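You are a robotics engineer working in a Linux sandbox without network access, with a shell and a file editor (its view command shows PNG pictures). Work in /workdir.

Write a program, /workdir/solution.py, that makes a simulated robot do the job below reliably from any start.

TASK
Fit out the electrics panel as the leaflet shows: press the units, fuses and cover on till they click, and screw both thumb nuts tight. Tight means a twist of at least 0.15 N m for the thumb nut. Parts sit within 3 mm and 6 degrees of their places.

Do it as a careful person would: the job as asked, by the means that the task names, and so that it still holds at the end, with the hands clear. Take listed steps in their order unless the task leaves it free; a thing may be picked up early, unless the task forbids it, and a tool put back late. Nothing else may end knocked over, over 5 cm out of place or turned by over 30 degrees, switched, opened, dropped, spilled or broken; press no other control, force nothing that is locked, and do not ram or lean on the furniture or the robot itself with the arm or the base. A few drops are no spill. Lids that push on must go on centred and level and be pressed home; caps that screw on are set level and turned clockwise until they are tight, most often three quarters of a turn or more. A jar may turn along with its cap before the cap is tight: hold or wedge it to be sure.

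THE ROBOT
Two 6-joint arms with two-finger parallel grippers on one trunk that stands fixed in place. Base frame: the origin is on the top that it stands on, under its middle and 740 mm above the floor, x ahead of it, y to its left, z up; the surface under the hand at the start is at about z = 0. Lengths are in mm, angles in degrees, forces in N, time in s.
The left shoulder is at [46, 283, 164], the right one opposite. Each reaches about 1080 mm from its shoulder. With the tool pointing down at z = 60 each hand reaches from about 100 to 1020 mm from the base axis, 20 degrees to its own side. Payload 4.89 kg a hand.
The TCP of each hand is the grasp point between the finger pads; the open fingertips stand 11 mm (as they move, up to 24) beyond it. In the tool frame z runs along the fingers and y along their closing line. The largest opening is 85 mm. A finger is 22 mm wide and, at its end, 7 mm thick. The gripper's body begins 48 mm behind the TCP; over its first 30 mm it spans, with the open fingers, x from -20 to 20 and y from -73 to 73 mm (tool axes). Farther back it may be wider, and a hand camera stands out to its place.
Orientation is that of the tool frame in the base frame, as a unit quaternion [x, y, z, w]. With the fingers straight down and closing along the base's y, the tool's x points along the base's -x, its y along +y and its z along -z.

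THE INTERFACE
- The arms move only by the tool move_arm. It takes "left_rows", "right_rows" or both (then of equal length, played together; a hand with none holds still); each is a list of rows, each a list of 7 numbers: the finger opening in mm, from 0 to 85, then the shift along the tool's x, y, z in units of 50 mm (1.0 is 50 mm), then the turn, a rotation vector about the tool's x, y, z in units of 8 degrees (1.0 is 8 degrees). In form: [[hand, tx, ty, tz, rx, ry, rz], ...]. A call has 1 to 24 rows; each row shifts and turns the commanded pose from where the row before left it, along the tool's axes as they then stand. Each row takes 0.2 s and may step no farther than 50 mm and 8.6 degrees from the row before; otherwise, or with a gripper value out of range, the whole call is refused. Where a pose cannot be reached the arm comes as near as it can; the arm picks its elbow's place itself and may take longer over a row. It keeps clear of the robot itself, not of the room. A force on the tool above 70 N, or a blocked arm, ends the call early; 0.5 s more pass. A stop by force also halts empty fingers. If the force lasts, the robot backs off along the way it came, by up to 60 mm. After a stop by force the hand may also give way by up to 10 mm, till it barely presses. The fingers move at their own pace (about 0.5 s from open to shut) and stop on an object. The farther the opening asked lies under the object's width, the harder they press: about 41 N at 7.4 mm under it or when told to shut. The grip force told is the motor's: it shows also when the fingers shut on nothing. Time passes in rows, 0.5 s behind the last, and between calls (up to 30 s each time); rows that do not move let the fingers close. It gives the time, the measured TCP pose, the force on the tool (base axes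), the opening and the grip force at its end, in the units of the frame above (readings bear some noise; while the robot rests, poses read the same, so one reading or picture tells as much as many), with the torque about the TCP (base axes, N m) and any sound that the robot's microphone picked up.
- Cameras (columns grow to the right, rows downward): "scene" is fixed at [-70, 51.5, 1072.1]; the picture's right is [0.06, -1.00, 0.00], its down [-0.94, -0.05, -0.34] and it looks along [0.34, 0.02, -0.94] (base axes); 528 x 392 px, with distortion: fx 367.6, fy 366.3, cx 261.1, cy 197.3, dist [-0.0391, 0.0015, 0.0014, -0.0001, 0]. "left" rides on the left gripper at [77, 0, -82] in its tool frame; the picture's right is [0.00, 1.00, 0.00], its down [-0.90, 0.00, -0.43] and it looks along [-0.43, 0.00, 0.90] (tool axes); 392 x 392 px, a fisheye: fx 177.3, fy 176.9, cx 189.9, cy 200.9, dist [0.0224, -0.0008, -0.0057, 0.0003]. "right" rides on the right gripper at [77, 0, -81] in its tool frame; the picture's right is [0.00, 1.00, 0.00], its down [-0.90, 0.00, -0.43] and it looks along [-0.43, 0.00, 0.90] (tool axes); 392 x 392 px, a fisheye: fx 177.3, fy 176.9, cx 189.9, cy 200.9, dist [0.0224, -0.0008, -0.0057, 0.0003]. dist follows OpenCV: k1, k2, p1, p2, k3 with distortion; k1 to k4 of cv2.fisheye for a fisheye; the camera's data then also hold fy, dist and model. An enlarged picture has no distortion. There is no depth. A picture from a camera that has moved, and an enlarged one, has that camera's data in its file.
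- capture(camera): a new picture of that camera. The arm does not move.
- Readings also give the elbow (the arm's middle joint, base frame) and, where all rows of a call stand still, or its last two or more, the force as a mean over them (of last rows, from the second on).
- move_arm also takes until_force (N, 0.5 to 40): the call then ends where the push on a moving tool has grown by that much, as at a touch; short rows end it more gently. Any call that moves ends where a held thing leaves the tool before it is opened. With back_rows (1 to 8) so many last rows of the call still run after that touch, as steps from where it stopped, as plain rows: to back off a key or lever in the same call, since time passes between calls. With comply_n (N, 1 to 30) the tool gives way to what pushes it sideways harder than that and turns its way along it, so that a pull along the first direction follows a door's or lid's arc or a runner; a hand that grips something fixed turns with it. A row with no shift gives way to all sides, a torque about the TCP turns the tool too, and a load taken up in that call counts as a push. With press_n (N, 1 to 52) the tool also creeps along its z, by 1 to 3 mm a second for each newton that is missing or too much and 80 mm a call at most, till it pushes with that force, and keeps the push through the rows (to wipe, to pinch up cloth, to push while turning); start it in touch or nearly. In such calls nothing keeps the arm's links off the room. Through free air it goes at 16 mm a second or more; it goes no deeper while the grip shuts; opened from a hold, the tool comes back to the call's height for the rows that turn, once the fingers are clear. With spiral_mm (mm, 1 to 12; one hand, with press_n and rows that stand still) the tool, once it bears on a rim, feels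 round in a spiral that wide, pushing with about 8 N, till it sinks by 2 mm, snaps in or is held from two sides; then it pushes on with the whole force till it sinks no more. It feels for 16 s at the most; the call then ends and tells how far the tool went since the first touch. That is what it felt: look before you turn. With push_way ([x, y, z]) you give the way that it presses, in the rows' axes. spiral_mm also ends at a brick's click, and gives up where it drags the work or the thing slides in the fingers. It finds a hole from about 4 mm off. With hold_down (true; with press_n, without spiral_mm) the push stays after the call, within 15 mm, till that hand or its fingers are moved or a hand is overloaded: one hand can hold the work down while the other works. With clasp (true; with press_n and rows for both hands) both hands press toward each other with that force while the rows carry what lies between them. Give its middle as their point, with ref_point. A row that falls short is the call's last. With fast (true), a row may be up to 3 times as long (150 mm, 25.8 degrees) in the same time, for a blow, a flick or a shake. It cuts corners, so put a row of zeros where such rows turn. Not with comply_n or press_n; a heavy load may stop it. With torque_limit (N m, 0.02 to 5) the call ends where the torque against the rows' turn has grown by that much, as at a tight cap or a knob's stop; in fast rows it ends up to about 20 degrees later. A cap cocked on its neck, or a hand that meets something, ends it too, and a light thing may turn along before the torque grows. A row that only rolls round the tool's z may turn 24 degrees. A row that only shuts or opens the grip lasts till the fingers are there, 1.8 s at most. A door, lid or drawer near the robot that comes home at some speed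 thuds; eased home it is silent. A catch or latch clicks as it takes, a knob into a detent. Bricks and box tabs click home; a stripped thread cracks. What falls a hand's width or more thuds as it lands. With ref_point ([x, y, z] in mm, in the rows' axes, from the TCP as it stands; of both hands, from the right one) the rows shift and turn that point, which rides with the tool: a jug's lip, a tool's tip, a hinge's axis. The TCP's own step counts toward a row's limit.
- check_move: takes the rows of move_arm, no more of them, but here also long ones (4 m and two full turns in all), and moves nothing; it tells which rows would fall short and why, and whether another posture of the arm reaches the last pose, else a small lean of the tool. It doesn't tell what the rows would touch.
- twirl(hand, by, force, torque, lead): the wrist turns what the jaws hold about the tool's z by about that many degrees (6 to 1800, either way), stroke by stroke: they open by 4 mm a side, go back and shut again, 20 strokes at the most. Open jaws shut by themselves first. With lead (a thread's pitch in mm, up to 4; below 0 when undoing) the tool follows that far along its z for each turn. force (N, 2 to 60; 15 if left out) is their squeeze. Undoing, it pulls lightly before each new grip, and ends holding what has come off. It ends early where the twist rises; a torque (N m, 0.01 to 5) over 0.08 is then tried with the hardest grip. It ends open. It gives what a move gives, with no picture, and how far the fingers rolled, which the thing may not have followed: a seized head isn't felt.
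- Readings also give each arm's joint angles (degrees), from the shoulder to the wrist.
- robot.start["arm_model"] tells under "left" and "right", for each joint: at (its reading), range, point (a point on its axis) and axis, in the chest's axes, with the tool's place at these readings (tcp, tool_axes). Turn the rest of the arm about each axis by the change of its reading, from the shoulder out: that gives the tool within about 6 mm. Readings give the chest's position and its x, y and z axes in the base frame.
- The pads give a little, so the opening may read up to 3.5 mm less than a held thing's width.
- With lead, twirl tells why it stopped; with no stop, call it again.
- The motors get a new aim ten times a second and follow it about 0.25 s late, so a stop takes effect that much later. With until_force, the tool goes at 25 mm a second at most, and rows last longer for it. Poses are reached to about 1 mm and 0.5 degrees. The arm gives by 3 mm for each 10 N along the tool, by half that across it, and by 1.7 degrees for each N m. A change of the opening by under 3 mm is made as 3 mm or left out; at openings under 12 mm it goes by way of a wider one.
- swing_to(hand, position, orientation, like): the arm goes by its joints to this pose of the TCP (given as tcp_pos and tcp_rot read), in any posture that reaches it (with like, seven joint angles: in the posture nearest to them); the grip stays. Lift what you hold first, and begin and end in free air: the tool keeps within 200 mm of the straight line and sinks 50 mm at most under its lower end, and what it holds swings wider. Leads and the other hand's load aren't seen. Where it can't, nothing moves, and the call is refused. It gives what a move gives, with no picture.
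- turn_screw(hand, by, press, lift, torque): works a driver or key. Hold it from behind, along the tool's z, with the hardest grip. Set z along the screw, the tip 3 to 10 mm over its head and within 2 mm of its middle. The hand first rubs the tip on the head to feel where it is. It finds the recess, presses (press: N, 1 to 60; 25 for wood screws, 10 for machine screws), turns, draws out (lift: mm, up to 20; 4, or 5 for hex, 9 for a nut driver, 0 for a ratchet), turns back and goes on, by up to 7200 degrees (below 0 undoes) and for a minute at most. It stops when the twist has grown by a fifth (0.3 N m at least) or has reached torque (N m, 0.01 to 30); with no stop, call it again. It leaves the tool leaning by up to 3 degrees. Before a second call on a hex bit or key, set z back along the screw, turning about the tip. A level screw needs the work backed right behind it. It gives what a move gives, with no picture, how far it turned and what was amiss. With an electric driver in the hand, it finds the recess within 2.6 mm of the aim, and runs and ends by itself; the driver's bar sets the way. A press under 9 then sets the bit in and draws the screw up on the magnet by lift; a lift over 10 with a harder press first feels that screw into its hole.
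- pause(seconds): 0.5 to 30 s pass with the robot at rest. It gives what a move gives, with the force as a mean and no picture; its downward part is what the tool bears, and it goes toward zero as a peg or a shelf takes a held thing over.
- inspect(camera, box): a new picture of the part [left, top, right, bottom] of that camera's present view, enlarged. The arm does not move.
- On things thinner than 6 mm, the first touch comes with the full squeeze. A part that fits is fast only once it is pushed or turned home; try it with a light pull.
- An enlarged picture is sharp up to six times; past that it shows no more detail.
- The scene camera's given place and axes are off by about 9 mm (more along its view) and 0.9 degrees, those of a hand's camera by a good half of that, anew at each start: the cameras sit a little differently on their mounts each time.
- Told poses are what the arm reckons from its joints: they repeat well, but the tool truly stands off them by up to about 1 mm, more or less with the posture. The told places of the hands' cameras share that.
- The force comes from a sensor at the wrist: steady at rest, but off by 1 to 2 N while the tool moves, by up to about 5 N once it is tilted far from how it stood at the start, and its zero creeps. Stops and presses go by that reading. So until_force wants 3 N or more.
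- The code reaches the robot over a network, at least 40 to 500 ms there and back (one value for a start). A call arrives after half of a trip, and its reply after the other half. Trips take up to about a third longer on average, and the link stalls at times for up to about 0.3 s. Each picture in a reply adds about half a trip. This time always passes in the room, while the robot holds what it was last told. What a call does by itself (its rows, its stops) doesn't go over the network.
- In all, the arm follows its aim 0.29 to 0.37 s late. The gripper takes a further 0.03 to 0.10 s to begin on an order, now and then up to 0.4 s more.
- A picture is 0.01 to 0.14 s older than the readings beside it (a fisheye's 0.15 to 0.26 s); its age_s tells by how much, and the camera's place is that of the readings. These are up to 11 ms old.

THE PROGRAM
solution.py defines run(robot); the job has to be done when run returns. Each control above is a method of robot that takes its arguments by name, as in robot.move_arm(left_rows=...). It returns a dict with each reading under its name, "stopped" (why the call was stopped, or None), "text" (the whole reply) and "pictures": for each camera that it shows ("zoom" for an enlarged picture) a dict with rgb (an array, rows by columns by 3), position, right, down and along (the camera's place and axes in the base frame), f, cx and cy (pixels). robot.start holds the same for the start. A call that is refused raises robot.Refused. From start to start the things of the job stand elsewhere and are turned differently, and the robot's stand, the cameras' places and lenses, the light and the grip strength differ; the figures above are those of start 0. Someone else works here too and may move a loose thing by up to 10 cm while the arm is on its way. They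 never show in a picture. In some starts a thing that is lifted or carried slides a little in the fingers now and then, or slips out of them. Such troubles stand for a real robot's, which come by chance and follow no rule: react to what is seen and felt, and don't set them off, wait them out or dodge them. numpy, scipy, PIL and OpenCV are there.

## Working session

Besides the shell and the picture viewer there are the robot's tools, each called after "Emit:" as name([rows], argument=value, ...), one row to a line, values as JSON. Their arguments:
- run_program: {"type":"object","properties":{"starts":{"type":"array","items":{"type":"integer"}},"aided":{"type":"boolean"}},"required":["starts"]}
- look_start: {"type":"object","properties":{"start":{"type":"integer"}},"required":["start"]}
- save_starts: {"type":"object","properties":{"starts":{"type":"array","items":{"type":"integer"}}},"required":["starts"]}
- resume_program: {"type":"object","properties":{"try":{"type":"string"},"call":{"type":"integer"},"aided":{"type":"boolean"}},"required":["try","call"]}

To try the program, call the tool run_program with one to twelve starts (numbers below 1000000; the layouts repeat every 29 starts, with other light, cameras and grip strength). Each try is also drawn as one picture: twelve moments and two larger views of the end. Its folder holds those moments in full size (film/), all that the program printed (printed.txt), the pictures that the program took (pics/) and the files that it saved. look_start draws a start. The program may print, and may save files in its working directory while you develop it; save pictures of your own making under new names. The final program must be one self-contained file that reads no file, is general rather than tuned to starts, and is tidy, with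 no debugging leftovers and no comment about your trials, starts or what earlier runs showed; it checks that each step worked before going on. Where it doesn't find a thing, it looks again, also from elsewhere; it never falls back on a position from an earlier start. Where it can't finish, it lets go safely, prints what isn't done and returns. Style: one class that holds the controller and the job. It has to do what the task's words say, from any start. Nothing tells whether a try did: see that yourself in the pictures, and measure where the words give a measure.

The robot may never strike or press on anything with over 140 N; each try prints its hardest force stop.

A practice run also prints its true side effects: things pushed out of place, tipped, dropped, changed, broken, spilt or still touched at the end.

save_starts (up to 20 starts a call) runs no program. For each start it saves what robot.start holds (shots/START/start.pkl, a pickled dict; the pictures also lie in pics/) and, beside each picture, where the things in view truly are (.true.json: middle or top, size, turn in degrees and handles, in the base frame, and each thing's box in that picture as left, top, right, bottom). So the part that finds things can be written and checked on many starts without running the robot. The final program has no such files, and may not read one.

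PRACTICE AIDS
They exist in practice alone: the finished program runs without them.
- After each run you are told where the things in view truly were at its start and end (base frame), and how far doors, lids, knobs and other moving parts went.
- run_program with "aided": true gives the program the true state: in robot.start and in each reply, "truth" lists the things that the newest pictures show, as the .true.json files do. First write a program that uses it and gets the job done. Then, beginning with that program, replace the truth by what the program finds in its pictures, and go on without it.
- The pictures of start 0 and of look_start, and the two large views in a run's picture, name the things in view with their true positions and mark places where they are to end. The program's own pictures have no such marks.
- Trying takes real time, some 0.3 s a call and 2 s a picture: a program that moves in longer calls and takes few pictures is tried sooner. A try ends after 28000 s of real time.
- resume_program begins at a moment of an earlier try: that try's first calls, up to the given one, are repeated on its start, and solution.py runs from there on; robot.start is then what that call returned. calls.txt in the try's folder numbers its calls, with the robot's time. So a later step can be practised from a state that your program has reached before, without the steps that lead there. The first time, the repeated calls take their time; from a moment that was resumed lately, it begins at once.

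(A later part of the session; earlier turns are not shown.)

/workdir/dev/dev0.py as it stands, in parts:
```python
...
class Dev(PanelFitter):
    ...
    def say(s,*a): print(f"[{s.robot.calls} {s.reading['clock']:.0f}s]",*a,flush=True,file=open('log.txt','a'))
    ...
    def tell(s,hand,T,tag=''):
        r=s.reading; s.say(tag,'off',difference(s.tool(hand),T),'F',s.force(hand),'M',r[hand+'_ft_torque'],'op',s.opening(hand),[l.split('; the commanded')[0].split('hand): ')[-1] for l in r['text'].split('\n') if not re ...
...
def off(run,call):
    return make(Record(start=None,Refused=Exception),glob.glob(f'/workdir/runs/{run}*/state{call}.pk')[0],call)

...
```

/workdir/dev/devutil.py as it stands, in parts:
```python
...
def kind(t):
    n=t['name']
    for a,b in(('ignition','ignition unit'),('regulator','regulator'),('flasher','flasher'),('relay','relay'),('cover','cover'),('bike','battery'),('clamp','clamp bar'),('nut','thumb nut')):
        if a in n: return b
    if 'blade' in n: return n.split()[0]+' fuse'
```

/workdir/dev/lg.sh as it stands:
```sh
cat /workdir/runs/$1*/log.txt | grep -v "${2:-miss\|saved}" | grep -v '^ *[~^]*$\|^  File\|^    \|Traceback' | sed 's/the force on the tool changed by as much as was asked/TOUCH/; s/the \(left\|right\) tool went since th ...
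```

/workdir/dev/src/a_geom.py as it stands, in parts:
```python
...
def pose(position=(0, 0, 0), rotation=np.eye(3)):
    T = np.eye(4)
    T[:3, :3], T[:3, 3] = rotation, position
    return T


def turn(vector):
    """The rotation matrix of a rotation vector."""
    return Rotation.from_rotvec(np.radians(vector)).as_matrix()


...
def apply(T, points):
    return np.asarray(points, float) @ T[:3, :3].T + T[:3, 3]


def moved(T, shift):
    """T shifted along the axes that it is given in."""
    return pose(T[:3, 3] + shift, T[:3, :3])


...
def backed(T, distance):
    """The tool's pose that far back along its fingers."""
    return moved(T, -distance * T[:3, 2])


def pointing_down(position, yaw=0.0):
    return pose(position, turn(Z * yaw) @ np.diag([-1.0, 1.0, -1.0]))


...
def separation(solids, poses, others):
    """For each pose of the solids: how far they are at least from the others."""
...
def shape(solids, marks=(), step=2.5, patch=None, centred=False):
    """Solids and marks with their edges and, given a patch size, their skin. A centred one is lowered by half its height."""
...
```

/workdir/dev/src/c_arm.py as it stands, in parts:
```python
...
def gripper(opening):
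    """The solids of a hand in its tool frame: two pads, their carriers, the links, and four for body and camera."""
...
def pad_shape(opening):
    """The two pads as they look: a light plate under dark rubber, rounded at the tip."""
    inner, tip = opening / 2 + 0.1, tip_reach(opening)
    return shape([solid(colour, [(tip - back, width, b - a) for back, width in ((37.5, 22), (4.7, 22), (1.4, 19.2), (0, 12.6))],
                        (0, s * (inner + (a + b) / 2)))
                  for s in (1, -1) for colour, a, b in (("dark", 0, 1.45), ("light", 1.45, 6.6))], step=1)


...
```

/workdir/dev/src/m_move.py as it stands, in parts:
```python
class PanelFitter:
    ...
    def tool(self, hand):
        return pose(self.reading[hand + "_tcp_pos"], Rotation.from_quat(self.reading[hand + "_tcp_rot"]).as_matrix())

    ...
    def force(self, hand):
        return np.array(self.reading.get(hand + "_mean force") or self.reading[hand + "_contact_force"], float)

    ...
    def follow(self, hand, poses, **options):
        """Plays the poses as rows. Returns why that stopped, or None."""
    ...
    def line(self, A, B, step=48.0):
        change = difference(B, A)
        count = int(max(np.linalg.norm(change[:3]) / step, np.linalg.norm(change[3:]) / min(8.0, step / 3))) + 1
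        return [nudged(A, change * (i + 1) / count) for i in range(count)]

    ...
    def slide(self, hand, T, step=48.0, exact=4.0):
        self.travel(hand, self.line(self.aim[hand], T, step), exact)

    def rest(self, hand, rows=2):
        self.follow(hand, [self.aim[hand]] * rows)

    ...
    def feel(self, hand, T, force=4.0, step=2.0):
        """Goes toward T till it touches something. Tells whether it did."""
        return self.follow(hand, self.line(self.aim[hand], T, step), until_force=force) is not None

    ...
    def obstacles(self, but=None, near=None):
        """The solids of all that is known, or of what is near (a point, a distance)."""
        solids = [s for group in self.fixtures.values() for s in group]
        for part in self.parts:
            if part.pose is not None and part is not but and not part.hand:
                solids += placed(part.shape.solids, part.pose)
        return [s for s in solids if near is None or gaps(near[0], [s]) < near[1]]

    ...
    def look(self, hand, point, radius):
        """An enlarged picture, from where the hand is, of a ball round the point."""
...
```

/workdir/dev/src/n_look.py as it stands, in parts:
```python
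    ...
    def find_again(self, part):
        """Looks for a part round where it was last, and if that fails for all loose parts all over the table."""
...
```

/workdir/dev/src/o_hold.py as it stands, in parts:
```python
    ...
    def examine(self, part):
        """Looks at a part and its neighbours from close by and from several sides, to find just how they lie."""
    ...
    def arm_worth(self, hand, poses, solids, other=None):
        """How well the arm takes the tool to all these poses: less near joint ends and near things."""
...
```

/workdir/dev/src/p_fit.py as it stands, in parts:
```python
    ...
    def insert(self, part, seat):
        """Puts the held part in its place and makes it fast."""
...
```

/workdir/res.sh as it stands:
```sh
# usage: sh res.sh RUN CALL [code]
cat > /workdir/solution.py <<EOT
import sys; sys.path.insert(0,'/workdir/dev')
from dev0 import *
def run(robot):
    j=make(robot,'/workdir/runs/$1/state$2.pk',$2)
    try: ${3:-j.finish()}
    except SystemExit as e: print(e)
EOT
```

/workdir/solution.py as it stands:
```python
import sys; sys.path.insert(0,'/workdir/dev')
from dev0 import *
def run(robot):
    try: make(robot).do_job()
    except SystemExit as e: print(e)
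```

View /workdir/start0/pics/000_scene.png

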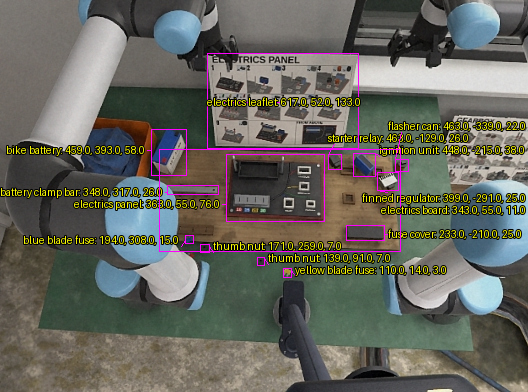

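```bash
cd /workdir; ls runs/033_start12 runs/033_start12/pics | head -40; cat runs/033_start12/printed.txt | head -20; cat dev/t_all.py dev/t_one.py; cat dev/x_rough.py; cat dev/devutil.py
```

```text
runs/033_start12:
calls.txt
film
film.png
pics
printed.txt
solution.py

runs/033_start12/pics:
535_scene.json
535_scene.png
536_zoom.json
536_zoom.png
clock: 952.3
left_tcp_pos: [-168.1, 308.4, 653.7]
left_tcp_rot: [0.517, 0.856, -0.002, -0.002]
left_contact_force: [-0.3, 0.4, -0.5]
left_ft_torque: [-0.07, -0.06, -0.03]
left_opening: 32.6
left_grasp_force: 0.0
left_joint angles: [121.9, -15.1, 0.0, 50.1, 35.2, 89.8, 59.7]
left_elbow: [111.9, 518.0, 573.9]
right_tcp_pos: [187.9, 381.6, 27.8]
right_tcp_rot: [0.392, 0.82, 0.334, -0.248]
right_contact_force: [-1.9, 1.8, -4.1]
right_ft_torque: [0.2, -0.11, -0.18]
right_opening: 0.0
right_grasp_force: 30.7
right_joint angles: [63.3, 50.1, 0.0, 94.2, 186.7, 62.4, 125.2]
right_elbow: [199.9, -126.0, 437.0]
right joints allow a turn about the tool's z of: [50.0, -300.0]
the right forearm leant on something, up to 18 N
chest position: [0.1, -0.0, 164.0]
from dev0 import *
base=off('025_start5',477)
for n in map(int,sys.argv[1:]):
    T=truth_of(n); j=base; j.random=np.random.default_rng(0)
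    px,py=np.add([t for t in T if 'clamp' in t['name']][0]['centre'][:2],(15,-262)); P=pose((px,py,0)); j.panel={h:P for h in HANDS}
    B=[b for k,b in pickle.load(open('baskets.pk','rb')).items() if k==n]
    tn=lambda t:t.get('turn',t.get('yaw'))
    bp=pose((*B[0]['centre'][:2],0),turn(Z*(tn(B[0])+90))) if B else pose((328,py+530,0))
    j.fixtures.update(panel=placed(PANEL.solids+BOARD,P),basket=placed(BASKET.solids,bp),leaflet=placed(LEAFLET,moved(P,(166,10,0))))
    used=set(); flat={}
    for i,p in enumerate(j.parts):
        p.pose=None; p.fitted=False; p.snags=0
        L=[t for t in T if kind(t)==p.name and id(t) not in used]
        if not L or i<4 or i==8: continue
        t=L[0]; used.add(id(t)); c=np.array(t['centre'],float); flat[i]=t['tilt']
        if 'fuse' in p.name: p.pose=pose(c,turn(Z*(tn(t)-90))@turn(X*87.3))
        else: p.pose=pose(c,turn(Z*(tn(t)+90))@turn(X*(t['tilt'] if t['tilt']>80 else 0)))
    out=[]
    for i in (4,5,6,7,11,12):
        p=j.parts[i]
        if p.pose is None: out.append(f'{i} unseen'); continue
        keep=p.pose
        for flip in ((0,180) if i<8 else (0,)):
            p.pose=pose(keep[:3,3],turn(Z*flip)@keep[:3,:3]); hands=j.hands_for(keep[:3,3])
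            plan=next(j.ways_to_pick(p,hands),None)
            if plan is None:
                o=next((o for o in j.neighbours(p,60) if j.would_free(p,o,None)),None)
                try: r=o.name if o else j.plan_push(p) and 'PUSH'
                except RuntimeError: r='NONE'
                out.append(f'{p.name[:3]}{flip} t{flat[i]} {r}')
            elif is_rough(plan.hold): out.append(f'{p.name[:3]}{flip} rough{plan.worth:.1f} g{plan.guard:.0f}')
        p.pose=None
    print(n,'' if B else 'nobasket','; '.join(out),flush=True)
from dev0 import *
def setup(n,i,flip=0):
    j=off('025_start5',477); T=truth_of(n)
    px,py=np.add([t for t in T if 'clamp' in t['name']][0]['centre'][:2],(15,-262)); P=pose((px,py,0)); j.panel={h:P for h in HANDS}
    B=pickle.load(open('baskets.pk','rb')).get(n)
    bp=pose((*B['centre'][:2],0),turn(Z*(B['yaw']+90))) if B else pose((328,py+530,0))
    j.fixtures.update(panel=placed(PANEL.solids+BOARD,P),basket=placed(BASKET.solids,bp),leaflet=placed(LEAFLET,moved(P,(166,10,0))))
    for p in j.parts: p.pose=None; p.fitted=False; p.snags=0
    p=j.parts[i]; t=[t for t in T if kind(t)==p.name][0]
    p.pose=pose(t['centre'],turn(Z*(t['yaw']-90+flip))@turn(X*87.3))
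    return j,p
if __name__=='__main__':
  for n,i in ((12,6),(14,5),(18,6)):
    j,p=setup(n,i); t=time.time()
    print(n,next(j.ways_to_pick(p,HANDS),None) is not None,time.time()-t)
    try: q=j.plan_push(p); T=q.tool; print(q.hand,T[:3,3],T[:3,2]*10,T[:3,0]*10,q.shift,q.way)
    except RuntimeError as e: print(e)
    print(time.time()-t)
from dev0 import *
def trial(j,p,theta,mode,lean=0):
    hand=j.examine(p)
    hull=apply(p.pose,p.shape.hull); w=unit(p.pose[:3,0]*[1,1,0]); axis=turn(Z*theta)@w
    width=np.ptp(hull@axis); c=apply(p.pose,(0,0,2)); c=c+axis*((hull@axis).min()+width/2-c@axis)
    ground=hull[:,2].min(); opening=width+8
    best=None
    for s in (1,-1):
        R=frame((0,0,0),turn(axis*lean)@-Z,np.cross(axis*s,-Z))[:3,:3]
        T=backed(pose(np.r_[c[:2],ground+0.8+11*abs(R[2,0])],R),tip_reach(19)); wth=j.arm_worth(hand,[T,backed(T,50)],j.obstacles(but=p))
        if best is None or wth>best[0]: best=(wth,T)
    T=best[1]; j.go(hand,backed(T,30),opening,exact=1.9)
    view=j.look(hand,p.pose[:3,3],25); F,b=j.refit(p.shape,p.pose,view,1.4,(2,2,.1,.2,.2,1)); T=moved(T,(F-p.pose)[:3,3]); j.say('b',b)
    j.slide(hand,backed(T,10),exact=1.9); j.feel(hand,backed(T,3),step=5); t=j.feel(hand,backed(T,-5),step=1)
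    z0=j.tool(hand)[2,3]; out=[]
    j.slide(hand,backed(j.tool(hand),0.3 if 'low' in mode else 1.5)); out.append(f'dz {j.tool(hand)[2,3]-z0:.1f}')
    for o in ([width+1.5,width-1.5,width-4.5] if 'step' in mode else [width-2] if 'one' in mode else [0]):
        j.grip(hand,o); out.append(f"{o:.0f}>{j.opening(hand)} g{j.reading[hand+'_grasp_force']:.0f}"+(' STOP' if j.reading['stopped'] else ''))
    a=j.aim[hand]; j.follow(hand,j.line(a,moved(a,20*Z),6)+[moved(a,20*Z)]*2)
    view=j.look(hand,c+20*Z,30); j.snap('x',[],view)
    t=[t for t in (j.robot.truth['things'] if isinstance(j.robot.truth,dict) else j.robot.truth) if kind(t)==p.name]
    j.say('TRIAL',theta,mode,lean,f'w{width:.1f}',out,j.opening(hand),t and (np.array(t[0]['centre'])-F[:3,3],t[0]['tilt']),f'v{j.shots}')
    j.feel(hand,moved(a,Z),4,2); j.grip(hand,opening+4); j.slide(hand,backed(j.aim[hand],50))
    j.look(hand,c,80); t=[t for t in (j.robot.truth['things'] if isinstance(j.robot.truth,dict) else j.robot.truth) if kind(t)==p.name]
    if t: p.pose=pose(t[0]['centre'],p.pose[:3,:3])
def experiment(j,i,L):
    for a in L:
        try: trial(j,j.parts[i],*a)
        except RuntimeError as e: j.say('TRIAL err',a,e); j.find_again(j.parts[i])
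import sys,pickle,glob,os,time,json
os.environ.setdefault('OMP_NUM_THREADS','1')
sys.path.insert(0,'/workdir/dev')
def source(names=()):
    return ''.join(open(f).read() for f in sorted(glob.glob('/workdir/dev/src/*.py')) if not names or f.split('/')[-1][0] in names)
def load(*names):
    import linecache
    s=source(names); g={'__name__':'sol'}; fn='<sol%s>'%''.join(names)
    linecache.cache[fn]=(len(s),None,s.splitlines(True),fn)
    exec(compile(s,fn,'exec'),g); g.pop('__name__')
    return g
def start_number(): return int(os.getcwd().split('start')[-1].split('_')[0])
def truth_of(n):
    T={}
    for c in ['scene','left','right']:
        for t in json.load(open(f'/workdir/shots/{n%29}/pics/000_{c}.true.json'))['things']:
            if 'centre' in t: T[(t['name'],tuple(t['centre']))]=t
    return list(T.values())
class Spy:
    """wraps the robot and keeps the newest truth"""
    def __init__(s,robot): s.r=robot; s.start=robot.start; s.Refused=robot.Refused; s.truth=None; s.calls=0; s.ever={}
    def __getattr__(s,k):
        f=getattr(s.r,k)
        def g(**a):
            r=f(**a); s.calls+=1
            if r.get('truth'):
                s.truth=r['truth']; L=s.truth['things'] if isinstance(s.truth,dict) else s.truth
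                for t in L:
                    if 'centre' in t: s.ever[(t['name'],)+(tuple(round(c/40) for c in t['centre']) if 'nut' in t['name'] else ())]=t
            return r
        return g
def offline(g,n):
    import numpy as np
    D=pickle.load(open(f'/workdir/data/{n}.pkl','rb')); j=g['PanelFitter'].__new__(g['PanelFitter'])
    j.random=np.random.default_rng(0); j.told_mount=D['told']; j.mount=dict(D['told']); j.panel={}; j.parts=g['new_parts'](); j.fixtures={'room':g['ROOM']+g['STAND']}
    j.cast={h:g['colour_cast']([v for v in D['survey'] if v.hand==h]) for h in g['HANDS']}
    D['all']=D['survey']+[v for h in D['cal'] for p in D['cal'][h] for v in p]+[v for t,V in D['close'] for v in V]
    f=f'/workdir/data/cal{n}.pk'
    if os.path.exists(f) and g.get('CAL',True):
        j.mount,j.panel=pickle.load(open(f,'rb'))
        for v in D['all']: v.camera=v.tool@j.mount[v.hand]
    return D,j
def offline2(g,n):
    import numpy as np
    if not os.path.exists(f'/workdir/data2/{n}.pkl'):
        D,j=offline(g,n); D['survey']=[v for v in D['survey'] if v.f>150]; return D,j
    D=pickle.load(open(f'/workdir/data2/{n}.pkl','rb')); j=g['PanelFitter'].__new__(g['PanelFitter'])
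    j.random=np.random.default_rng(0); j.told_mount=D['told']; j.mount=D['mount']; j.panel=D['panel']; j.parts=g['new_parts'](); j.fixtures={'room':g['ROOM']+g['STAND']}
    j.cast={h:g['colour_cast']([v for v in D['survey'] if v.hand==h]) for h in g['HANDS']}
    return D,j
def starts(): return sorted(int(os.path.basename(f)[:-4]) for f in glob.glob('/workdir/data/*.pkl'))
def draw(g,items,v,k=2):
    import cv2,numpy as np
    im=cv2.resize(v.rgb,None,fx=k,fy=k,interpolation=cv2.INTER_CUBIC)
    for model,T in items:
        for p in g['visible_edges'](model,T,v).uv: cv2.circle(im,tuple(np.round(((p+.5)*k-.5)*16).astype(int)),10*k,(255,0,255),-1,cv2.LINE_AA,4)
    return im

def kind(t):
    n=t['name']
    for a,b in(('ignition','ignition unit'),('regulator','regulator'),('flasher','flasher'),('relay','relay'),('cover','cover'),('bike','battery'),('clamp','clamp bar'),('nut','thumb nut')):
        if a in n: return b
    if 'blade' in n: return n.split()[0]+' fuse'
```

```bash
cd /workdir; python -c "
import cv2,numpy as np
a=cv2.imread('runs/033_start12/pics/535_scene.png'); b=cv2.imread('runs/033_start12/pics/536_zoom.png')
print(a.shape,b.shape)
a=cv2.resize(a,None,fx=1.4,fy=1.4); b=cv2.resize(b,(int(b.shape[1]*a.shape[0]/b.shape[0]),a.shape[0]))
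cv2.imwrite('/tmp/a.png',np.hstack([a,b]))"; ls runs/033_start12/film; cat runs/033_start12/solution.py
```

```text
(392, 528, 3) (393, 528, 3)
00_0s.png
01_42s.png
02_71s.png
03_134s.png
04_166s.png
05_239s.png
06_310s.png
07_433s.png
08_533s.png
09_738s.png
10_865s.png
11_953s.png
import sys; sys.path.insert(0,'/workdir/dev')
from dev0 import *
def run(robot):
    r=robot.start; print(r['text'][:900])
    q=np.delete(np.array(r['right_joint angles']),2); m,rad=arm_balls('right',q,NO_BALLS); print(m[0][[19,28,31,32,34,35,38]].round())
    p=robot.capture(camera='scene'); robot.inspect(camera='scene',box=[130,130,330,300])
```

View /tmp/a.png

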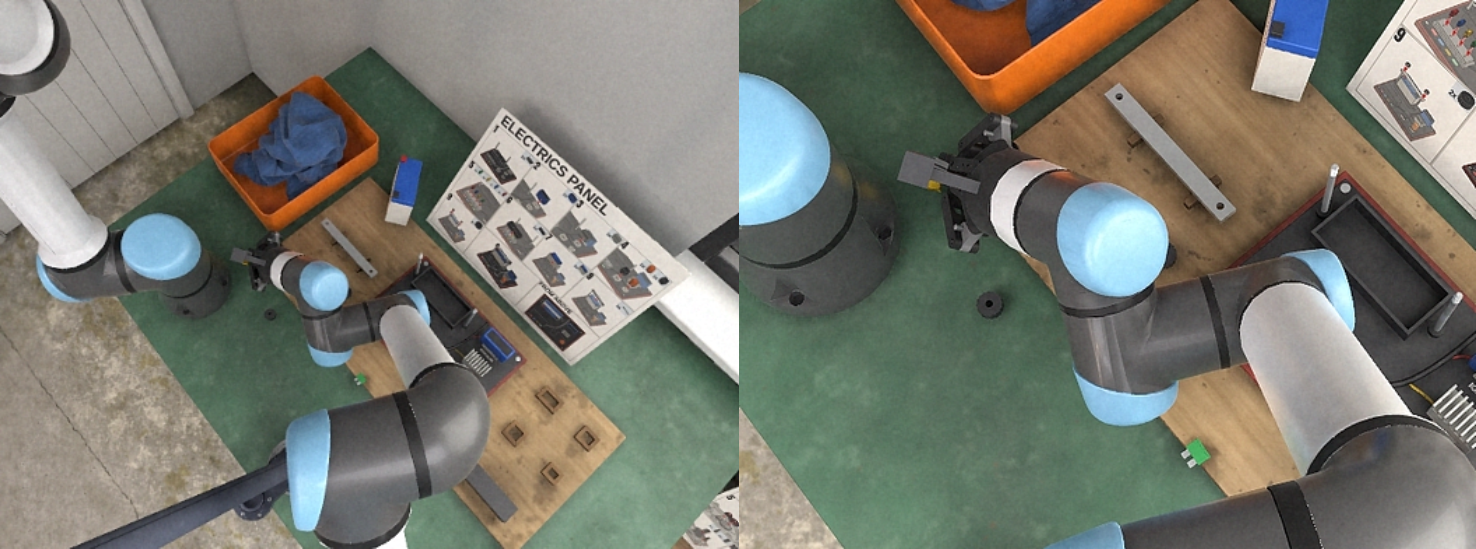

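```bash
cd /workdir; cp -r dev/src dev/src_bak1; cat > dev/x_drag.py <<'EOF'
from dev0 import *
def truth(j,p):
    t=[t for t in (j.robot.truth['things'] if isinstance(j.robot.truth,dict) else j.robot.truth) if kind(t)==p.name]
    return min(t,key=lambda t:np.linalg.norm(p.pose[:3,3]-t['centre'])) if t else None
def trial(j,p,bearing,lean,force,length=30):
    hand=j.examine(p)
    hull=apply(p.pose,p.shape.hull); top=hull[:,2].max()
    c=apply(p.pose,(0,0,3 if 'fuse' in p.name else 0)); way=turn(Z*bearing)@X
    best=None
    for yaw in range(0,360,30):
        T=pointing_down((0,0,0),yaw)@pose(rotation=turn(lean))
        pts=apply(T,np.vstack([s.corners.reshape(-1,3) for s in pad_shape(0).solids])); low=pts[pts[:,2]<pts[:,2].min()+0.4].mean(0)
        T=moved(T,np.r_[c[:2],top]-low); w=j.arm_worth(hand,[T,backed(T,50),moved(T,length*way)],j.obstacles(but=p))+min(0,separation(gripper(0),np.array([T,moved(T,length*way)]),j.obstacles(but=p)+GUARDED).min()-2)
        if best is None or w>best[0]: best=(w,T)
    T=best[1]; t0=truth(j,p)
    j.go(hand,moved(T,30*Z),0,exact=1.9); j.slide(hand,moved(T,8*Z),exact=1.9); j.feel(hand,moved(T,-4*Z),3,1); j.tell(hand,T,'touch')
    a=j.aim[hand]; j.follow(hand,[a]+j.line(a,moved(a,length*way),4)+[moved(a,length*way)],press_n=force,push_way=(-a[2,:3]).tolist()); j.tell(hand,moved(T,length*way),'dragged')
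    j.slide(hand,moved(j.tool(hand),10*Z),step=5); j.slide(hand,moved(j.aim[hand],40*Z))
    j.look(hand,c,80); t=truth(j,p)
    j.say('TRIAL',p.name,bearing,lean,force,t0['centre'],'asked',length*way,'moved',np.subtract(t['centre'],t0['centre']),'yaw',t0['yaw'],t['yaw'],'tilt',t['tilt'])
    p.pose=pose(t['centre'],p.pose[:3,:3])
def experiment(j,L):
    for i,*a in L:
        try: trial(j,j.parts[i],*a)
        except RuntimeError as e: j.say('TRIAL err',a,e); j.find_again(j.parts[i])
EOF
grep -m1 -n saved runs/028_start0/log.txt; python - <<'EOF'
import sys; sys.path.insert(0,'/workdir/dev')
from dev0 import *
import glob
f=sorted(glob.glob('/workdir/runs/028_start0/state*.pk'),key=lambda s:int(s.split('state')[-1][:-3]))[0]; print(f)
j=off('028_start0',int(f.split('state')[-1][:-3]))
for i,p in enumerate(j.parts): print(i,p.name,None if p.pose is None else p.pose[:3,3])
EOF
```

```text
6:[64 80s] saved 
/workdir/runs/028_start0/state64.pk
0 ignition unit [ 447.4 -213.5   37.8]
1 regulator [ 399.9 -293.4   27.1]
2 flasher [ 461.8 -340.6   20.6]
3 relay [ 463.  -127.9   23.5]
4 red fuse [146.4 299.4   3.6]
5 blue fuse [194.6 306.9  15.8]
6 yellow fuse [111.3  13.1   3. ]
7 green fuse [240.8 439.3   3.7]
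8 cover [ 231.7 -210.2   29. ]
9 battery [461.7 394.9  53. ]
10 clamp bar [348.7 317.3  26. ]
11 thumb nut [171.2 258.8   5.1]
12 thumb nut [139.4  90.8   5.6]
```

```bash
cd /workdir; sh res.sh 028_start0 64 "import x_drag; x_drag.experiment(j,[(6,90,(0,0,0),5),(6,90,(0,30,0),5),(6,0,(25,0,0),10),(5,-45,(0,0,0),5),(5,-90,(0,-25,0),5),(12,-90,(0,0,0),5)])"
```

```text
(no output)
```

Emit:
resume_program(try="028_start0", call=64, aided=true)

```text
start 0: the program ran to its end; ended at 284 s after 105 calls; force stops 0; side effects: none; picture: runs/034_start0/film.png
truly, at the start (base frame, mm): bike battery middle [459.0, 393.0, 58.0], turned -16.0 degrees; battery clamp bar middle [348.0, 317.0, 26.0], turned -90.0 degrees; thumb nut middle [171.0, 259.0, 7.0], turned 170.0 degrees; thumb nut middle [139.0, 91.0, 7.0], turned 59.0 degrees; red blade fuse middle [145.0, 300.0, 3.0], turned 61.0 degrees; blue blade fuse middle [194.0, 308.0, 15.0], turned 20.0 degrees; yellow blade fuse middle [110.0, 14.0, 3.0], turned 157.0 degrees; green blade fuse middle [241.0, 440.0, 3.0], turned -130.0 degrees; fuse cover middle [233.0, -210.0, 25.0], turned -90.0 degrees; ignition unit middle [448.0, -215.0, 38.0], turned 41.0 degrees; finned regulator middle [399.0, -291.0, 25.0], turned 117.0 degrees; starter relay middle [463.0, -129.0, 26.0], turned -142.0 degrees; flasher can middle [463.0, -339.0, 22.0], turned -75.0 degrees; electrics leaflet middle [617.0, 52.0, 133.0], turned -88.0 degrees; electrics panel middle [363.0, 55.0, 76.0], turned -90.0 degrees; electrics board middle [343.0, 55.0, 11.0], turned -90.0 degrees
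truly, at the end (base frame, mm): bike battery middle [468.0, 390.0, 58.0], turned -17.0 degrees; battery clamp bar middle [356.0, 315.0, 26.0], turned -91.0 degrees; thumb nut middle [171.0, 259.0, 7.0], turned 170.0 degrees; thumb nut middle [140.0, 64.0, 7.0], turned 59.0 degrees; red blade fuse middle [145.0, 300.0, 3.0], turned 61.0 degrees; blue blade fuse middle [204.0, 285.0, 15.0], turned 22.0 degrees; yellow blade fuse middle [140.0, 43.0, 3.0], turned 156.0 degrees; green blade fuse middle [241.0, 440.0, 3.0], turned -130.0 degrees; fuse cover middle [235.0, -210.0, 25.0], turned -91.0 degrees; ignition unit middle [450.0, -217.0, 38.0], turned 41.0 degrees; finned regulator middle [400.0, -293.0, 25.0], turned 117.0 degrees; starter relay middle [466.0, -132.0, 26.0], turned -143.0 degrees; flasher can middle [463.0, -339.0, 22.0], turned -75.0 degrees; electrics board middle [348.0, 53.0, 11.0], turned -91.0 degrees; electrics panel middle [368.0, 53.0, 76.0], turned -91.0 degrees
```

```bash
cd /workdir; sh dev/lg.sh 034 "miss\|saved\|exam" 230; grep -h "truly\|side" runs/028*/printed.txt | head -3
```

```text
[75 101s] touch off [-0.5 0.5 0.2 -0.1 -0. 0.2] F [0. 0.1 0.5] M [-0.05, -0.02, 0.02] op 0.0 ['TOUCH']
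[76 104s] dragged off [0.5 -0.5 -0.1 -0.2 -0.1 0.2] F [-0.6 -1.7 5. ] M [0.05, -0.04, -0.02] op 0.0 []
[79 106s] TRIAL yellow fuse 90 (0, 0, 0) 5 [110.0, 14.0, 3.0] asked [0. 30. 0.] moved [1. 29. 0.] yaw 157.0 157.0 tilt 87
[93 143s] touch off [0.3 -0.1 0.6 0.4 0.1 0. ] F [1.1 -0.9 1. ] M [0.11, 0.06, -0.01] op 0.0 ['TOUCH']
[94 145s] dragged off [-0.3 -0.4 -2. 0.4 0.1 0. ] F [0.3 -0.6 0.3] M [0.08, -0.01, -0.02] op 0.0 []
[97 148s] TRIAL yellow fuse 90 (0, 30, 0) 5 [111.0, 43.0, 3.0] asked [0. 30. 0.] moved [-2. 9. 0.] yaw 157.0 155.0 tilt 87
[108 168s] touch off [0.6 -0.8 -1.5 -0.2 -0.1 0.2] F [-0.8 0.4 1. ] M [-0.02, -0.1, 0.0] op 0.0 ['TOUCH']
[109 171s] dragged off [0.5 -1. -2. -0.1 -0.1 0.3] F [-4.7 0.2 11.5] M [0.03, -0.11, 0.0] op 0.0 []
[112 173s] TRIAL yellow fuse 0 (25, 0, 0) 10 [109.0, 52.0, 3.0] asked [30. 0. 0.] moved [30. -1. 0.] yaw 155.0 155.0 tilt 87
[126 205s] touch off [0.9 0.7 -0.7 0. 0.3 0. ] F [-0.2 0.1 1. ] M [-0.04, 0.02, 0.02] op 0.0 ['TOUCH']
[127 208s] dragged off [-7.7 3.4 -0.7 0.7 1.5 0.1] F [-23. 9.6 4. ] M [0.18, 0.51, 0.03] op 0.0 []
[131 211s] TRIAL blue fuse -45 (0, 0, 0) 5 [194.0, 308.0, 15.0] asked [21.2 -21.2 0. ] moved [10. -15. 0.] yaw 20.0 23.0 tilt 87
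[146 240s] touch off [0.7 0.4 -0.7 -0.2 -0.2 0. ] F [0.2 0.3 2. ] M [-0.09, -0.09, 0.03] op 0.0 ['TOUCH']
[147 243s] dragged off [0.7 0.8 -3.2 -0.2 -0.2 0. ] F [0. 0.4 0.7] M [-0.11, -0.11, 0.04] op 0.0 []
[150 246s] TRIAL blue fuse -90 (0, -25, 0) 5 [204.0, 293.0, 15.0] asked [0. -30. 0.] moved [0. -8. 0.] yaw 23.0 22.0 tilt 87
[165 278s] touch off [-0.4 0.5 -0.9 -0.3 -0.1 0.3] F [-0.1 -0.2 -0.1] M [0.02, -0.04, 0.03] op 0.0 ['TOUCH']
[166 281s] dragged off [-0.2 1.2 -1. -0.2 -0.1 0.3] F [-0.1 2.7 5.8] M [0.03, -0.01, 0.02] op 0.0 []
[169 283s] TRIAL thumb nut -90 (0, 0, 0) 5 [139.0, 91.0, 7.0] asked [0. -30. 0.] moved [1. -27. 0.] yaw 59.0 59.0 tilt 0
```

```bash
cd /workdir; python - <<'EOF'
s=open('dev/x_drag.py').read()
s=s.replace("""a=j.aim[hand]; j.follow(hand,[a]+j.line(a,moved(a,length*way),4)+[moved(a,length*way)],press_n=force,push_way=(-a[2,:3]).tolist()); j.tell(hand,moved(T,length*way),'dragged')""",
"""f0=j.force(hand); j.slide(hand,moved(j.aim[hand],-force*Z),exact=9); j.rest(hand); j.say('F',j.force(hand)-f0); j.feel(hand,moved(j.aim[hand],length*way),9,4); j.tell(hand,moved(T,length*way),'dragged')""")
s=s.replace("def trial(j,p,bearing,lean,force,length=30):","def trial(j,p,bearing,lean,force,length=25):")
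s=s.replace("T=best[1]; t0=truth(j,p)","T=best[1]; t0=truth(j,p); j.say('way in tool',way@T[:3,:3]*10,'in part',way@p.pose[:3,:3]*10)")
open('dev/x_drag.py','w').write(s)
EOF
sh res.sh 028_start0 64 "import x_drag; x_drag.experiment(j,[(6,90,(0,30,0),2.5),(6,0,(0,30,0),2.5),(6,-90,(0,-30,0),2.5),(6,180,(0,-30,0),2.5),(6,45,(30,0,0),2.5),(6,-90,(20,20,0),2.5),(6,90,(0,0,0),2.5)])"
```

```text
(no output)
```

Emit:
resume_program(try="028_start0", call=64, aided=true)

```text
start 0: the program ran to its end; ended at 290 s after 126 calls; force stops 0; side effects: none; picture: runs/035_start0/film.png
truly, at the start (base frame, mm): bike battery middle [459.0, 393.0, 58.0], turned -16.0 degrees; battery clamp bar middle [348.0, 317.0, 26.0], turned -90.0 degrees; thumb nut middle [171.0, 259.0, 7.0], turned 170.0 degrees; thumb nut middle [139.0, 91.0, 7.0], turned 59.0 degrees; red blade fuse middle [145.0, 300.0, 3.0], turned 61.0 degrees; blue blade fuse middle [194.0, 308.0, 15.0], turned 20.0 degrees; yellow blade fuse middle [110.0, 14.0, 3.0], turned 157.0 degrees; green blade fuse middle [241.0, 440.0, 3.0], turned -130.0 degrees; fuse cover middle [233.0, -210.0, 25.0], turned -90.0 degrees; ignition unit middle [448.0, -215.0, 38.0], turned 41.0 degrees; finned regulator middle [399.0, -291.0, 25.0], turned 117.0 degrees; starter relay middle [463.0, -129.0, 26.0], turned -142.0 degrees; flasher can middle [463.0, -339.0, 22.0], turned -75.0 degrees; electrics leaflet middle [617.0, 52.0, 133.0], turned -88.0 degrees; electrics panel middle [363.0, 55.0, 76.0], turned -90.0 degrees; electrics board middle [343.0, 55.0, 11.0], turned -90.0 degrees
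truly, at the end (base frame, mm): bike battery middle [459.0, 393.0, 58.0], turned -16.0 degrees; battery clamp bar middle [348.0, 317.0, 26.0], turned -90.0 degrees; thumb nut middle [171.0, 259.0, 7.0], turned 170.0 degrees; thumb nut middle [139.0, 91.0, 7.0], turned 59.0 degrees; red blade fuse middle [145.0, 300.0, 3.0], turned 61.0 degrees; blue blade fuse middle [194.0, 308.0, 15.0], turned 20.0 degrees; yellow blade fuse middle [126.0, 52.0, 3.0], turned 157.0 degrees; green blade fuse middle [241.0, 440.0, 3.0], turned -130.0 degrees; fuse cover middle [233.0, -210.0, 25.0], turned -90.0 degrees; ignition unit middle [448.0, -215.0, 38.0], turned 41.0 degrees; finned regulator middle [399.0, -291.0, 25.0], turned 117.0 degrees; starter relay middle [463.0, -129.0, 26.0], turned -142.0 degrees; flasher can middle [463.0, -339.0, 22.0], turned -75.0 degrees; electrics board middle [343.0, 55.0, 11.0], turned -90.0 degrees; electrics panel middle [363.0, 55.0, 76.0], turned -90.0 degrees
```

```bash
cd /workdir; sh dev/lg.sh 035 "miss\|saved\|exam" 230 | sed 's/ M \[[^]]*\]//; s/op 0.0//'
```

```text
[71 92s] way in tool [4.3 8.7 2.5] in part [-9.2 -0.1 -3.9]
[75 102s] touch off [0.2 0.3 0.9 -0.1 0. 0. ] F [0.3 0.4 0.7]  ['TOUCH']
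[77 104s] F [-1.1 0.8 6. ]
[78 106s] dragged off [0.8 -12.8 0.6 -0.1 0.1 0. ] F [0.7 1. 2.6]  ['TOUCH']
[81 108s] TRIAL yellow fuse 90 (0, 30, 0) 2.5 [110.0, 14.0, 3.0] asked [0. 25. 0.] moved [1. 3. 0.] yaw 157.0 157.0 tilt 87
[88 118s] way in tool [-7.5 5. -4.3] in part [-3.9 0.4 9.2]
[93 128s] touch off [-0.3 -0.6 0.9 0.1 -0. 0.1] F [0. -0.3 0.7]  ['TOUCH']
[95 130s] F [-0.8 1.2 5.8]
[96 132s] dragged off [-22.1 -0.6 0.5 0.1 0.3 -0. ] F [1.3 0.4 3.4]  ['TOUCH']
[99 134s] TRIAL yellow fuse 0 (0, 30, 0) 2.5 [111.0, 17.0, 3.0] asked [25. 0. 0.] moved [3. 0. 0.] yaw 157.0 157.0 tilt 87
[106 144s] way in tool [0. 10. -0.] in part [9.2 0.1 3.9]
[110 154s] touch off [0.6 -0.2 0.8 -0.3 -0.5 -0.3] F [1.1 -0.5 1. ]  ['TOUCH']
[112 156s] F [-1.7 1. 5.5]
[113 157s] dragged off [0.4 20.9 0.7 -0.2 -0.5 -0.3] F [-0.2 -2.4 3.5]  ['TOUCH']
[116 160s] TRIAL yellow fuse -90 (0, -30, 0) 2.5 [114.0, 17.0, 3.0] asked [0. -25. 0.] moved [0. -5. 0.] yaw 157.0 157.0 tilt 87
[124 175s] way in tool [-8.7 0. 5. ] in part [3.8 -0.4 -9.2]
[130 190s] touch off [-0.3 -0.4 1.1 -0.3 -0.1 -0.3] F [0.8 -1.1 0.6]  ['TOUCH']
[132 192s] F [-1.5 1.5 6.5]
[133 194s] dragged off [-0.4 -1. -1.6 -0.3 -0.1 -0.3] F [1.1 -0.8 -0.1]  []
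[136 197s] TRIAL yellow fuse 180 (0, -30, 0) 2.5 [114.0, 12.0, 3.0] asked [-25. 0. 0.] moved [-5. 0. 0.] yaw 157.0 158.0 tilt 87
[144 214s] way in tool [9.7 -2.2 1.3] in part [-9.2 0.2 3.8]
[149 227s] touch off [0.5 -0.1 -1.6 0.4 0.1 0.4] F [-0.7 0.4 0.4]  ['TOUCH']
[151 229s] F [-0.8 0.8 5.5]
[152 231s] dragged off [0.1 -1.4 -1.9 0.3 0.1 0.4] F [-2.2 -1.8 7.8]  []
[155 234s] TRIAL yellow fuse 45 (30, 0, 0) 2.5 [109.0, 12.0, 3.0] asked [17.7 17.7 0. ] moved [18. 18. 0.] yaw 158.0 157.0 tilt 87
[162 244s] way in tool [-9.4 -0.6 -3.4] in part [9.2 0.1 3.9]
[166 254s] touch off [0.2 0.5 -0.9 -0. -0.4 0.1] F [0.1 -0.5 0.5]  ['TOUCH']
[168 257s] F [-0.9 1.9 5.8]
[169 258s] dragged off [1. 22.7 -0.9 0.2 -0.1 0.1] F [-0.4 -1.6 2.3]  ['TOUCH']
[172 260s] TRIAL yellow fuse -90 (20, 20, 0) 2.5 [127.0, 30.0, 3.0] asked [0. -25. 0.] moved [0. -3. 0.] yaw 157.0 157.0 tilt 87
[180 272s] way in tool [5. -8.7 0. ] in part [-9.2 -0.1 -3.9]
[184 283s] touch off [0.6 -0.2 -0.6 -0.1 0.3 -0.1] F [-0.2 -0.2 0. ]  ['TOUCH']
[186 285s] F [-0.1 0.7 4.8]
[187 287s] dragged off [0.7 -1.2 -0.7 -0.2 0.3 -0.1] F [-0.3 -1.3 4.2]  []
[190 289s] TRIAL yellow fuse 90 (0, 0, 0) 2.5 [127.0, 27.0, 3.0] asked [0. 25. 0.] moved [-1. 25. 0.] yaw 157.0 157.0 tilt 87
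```

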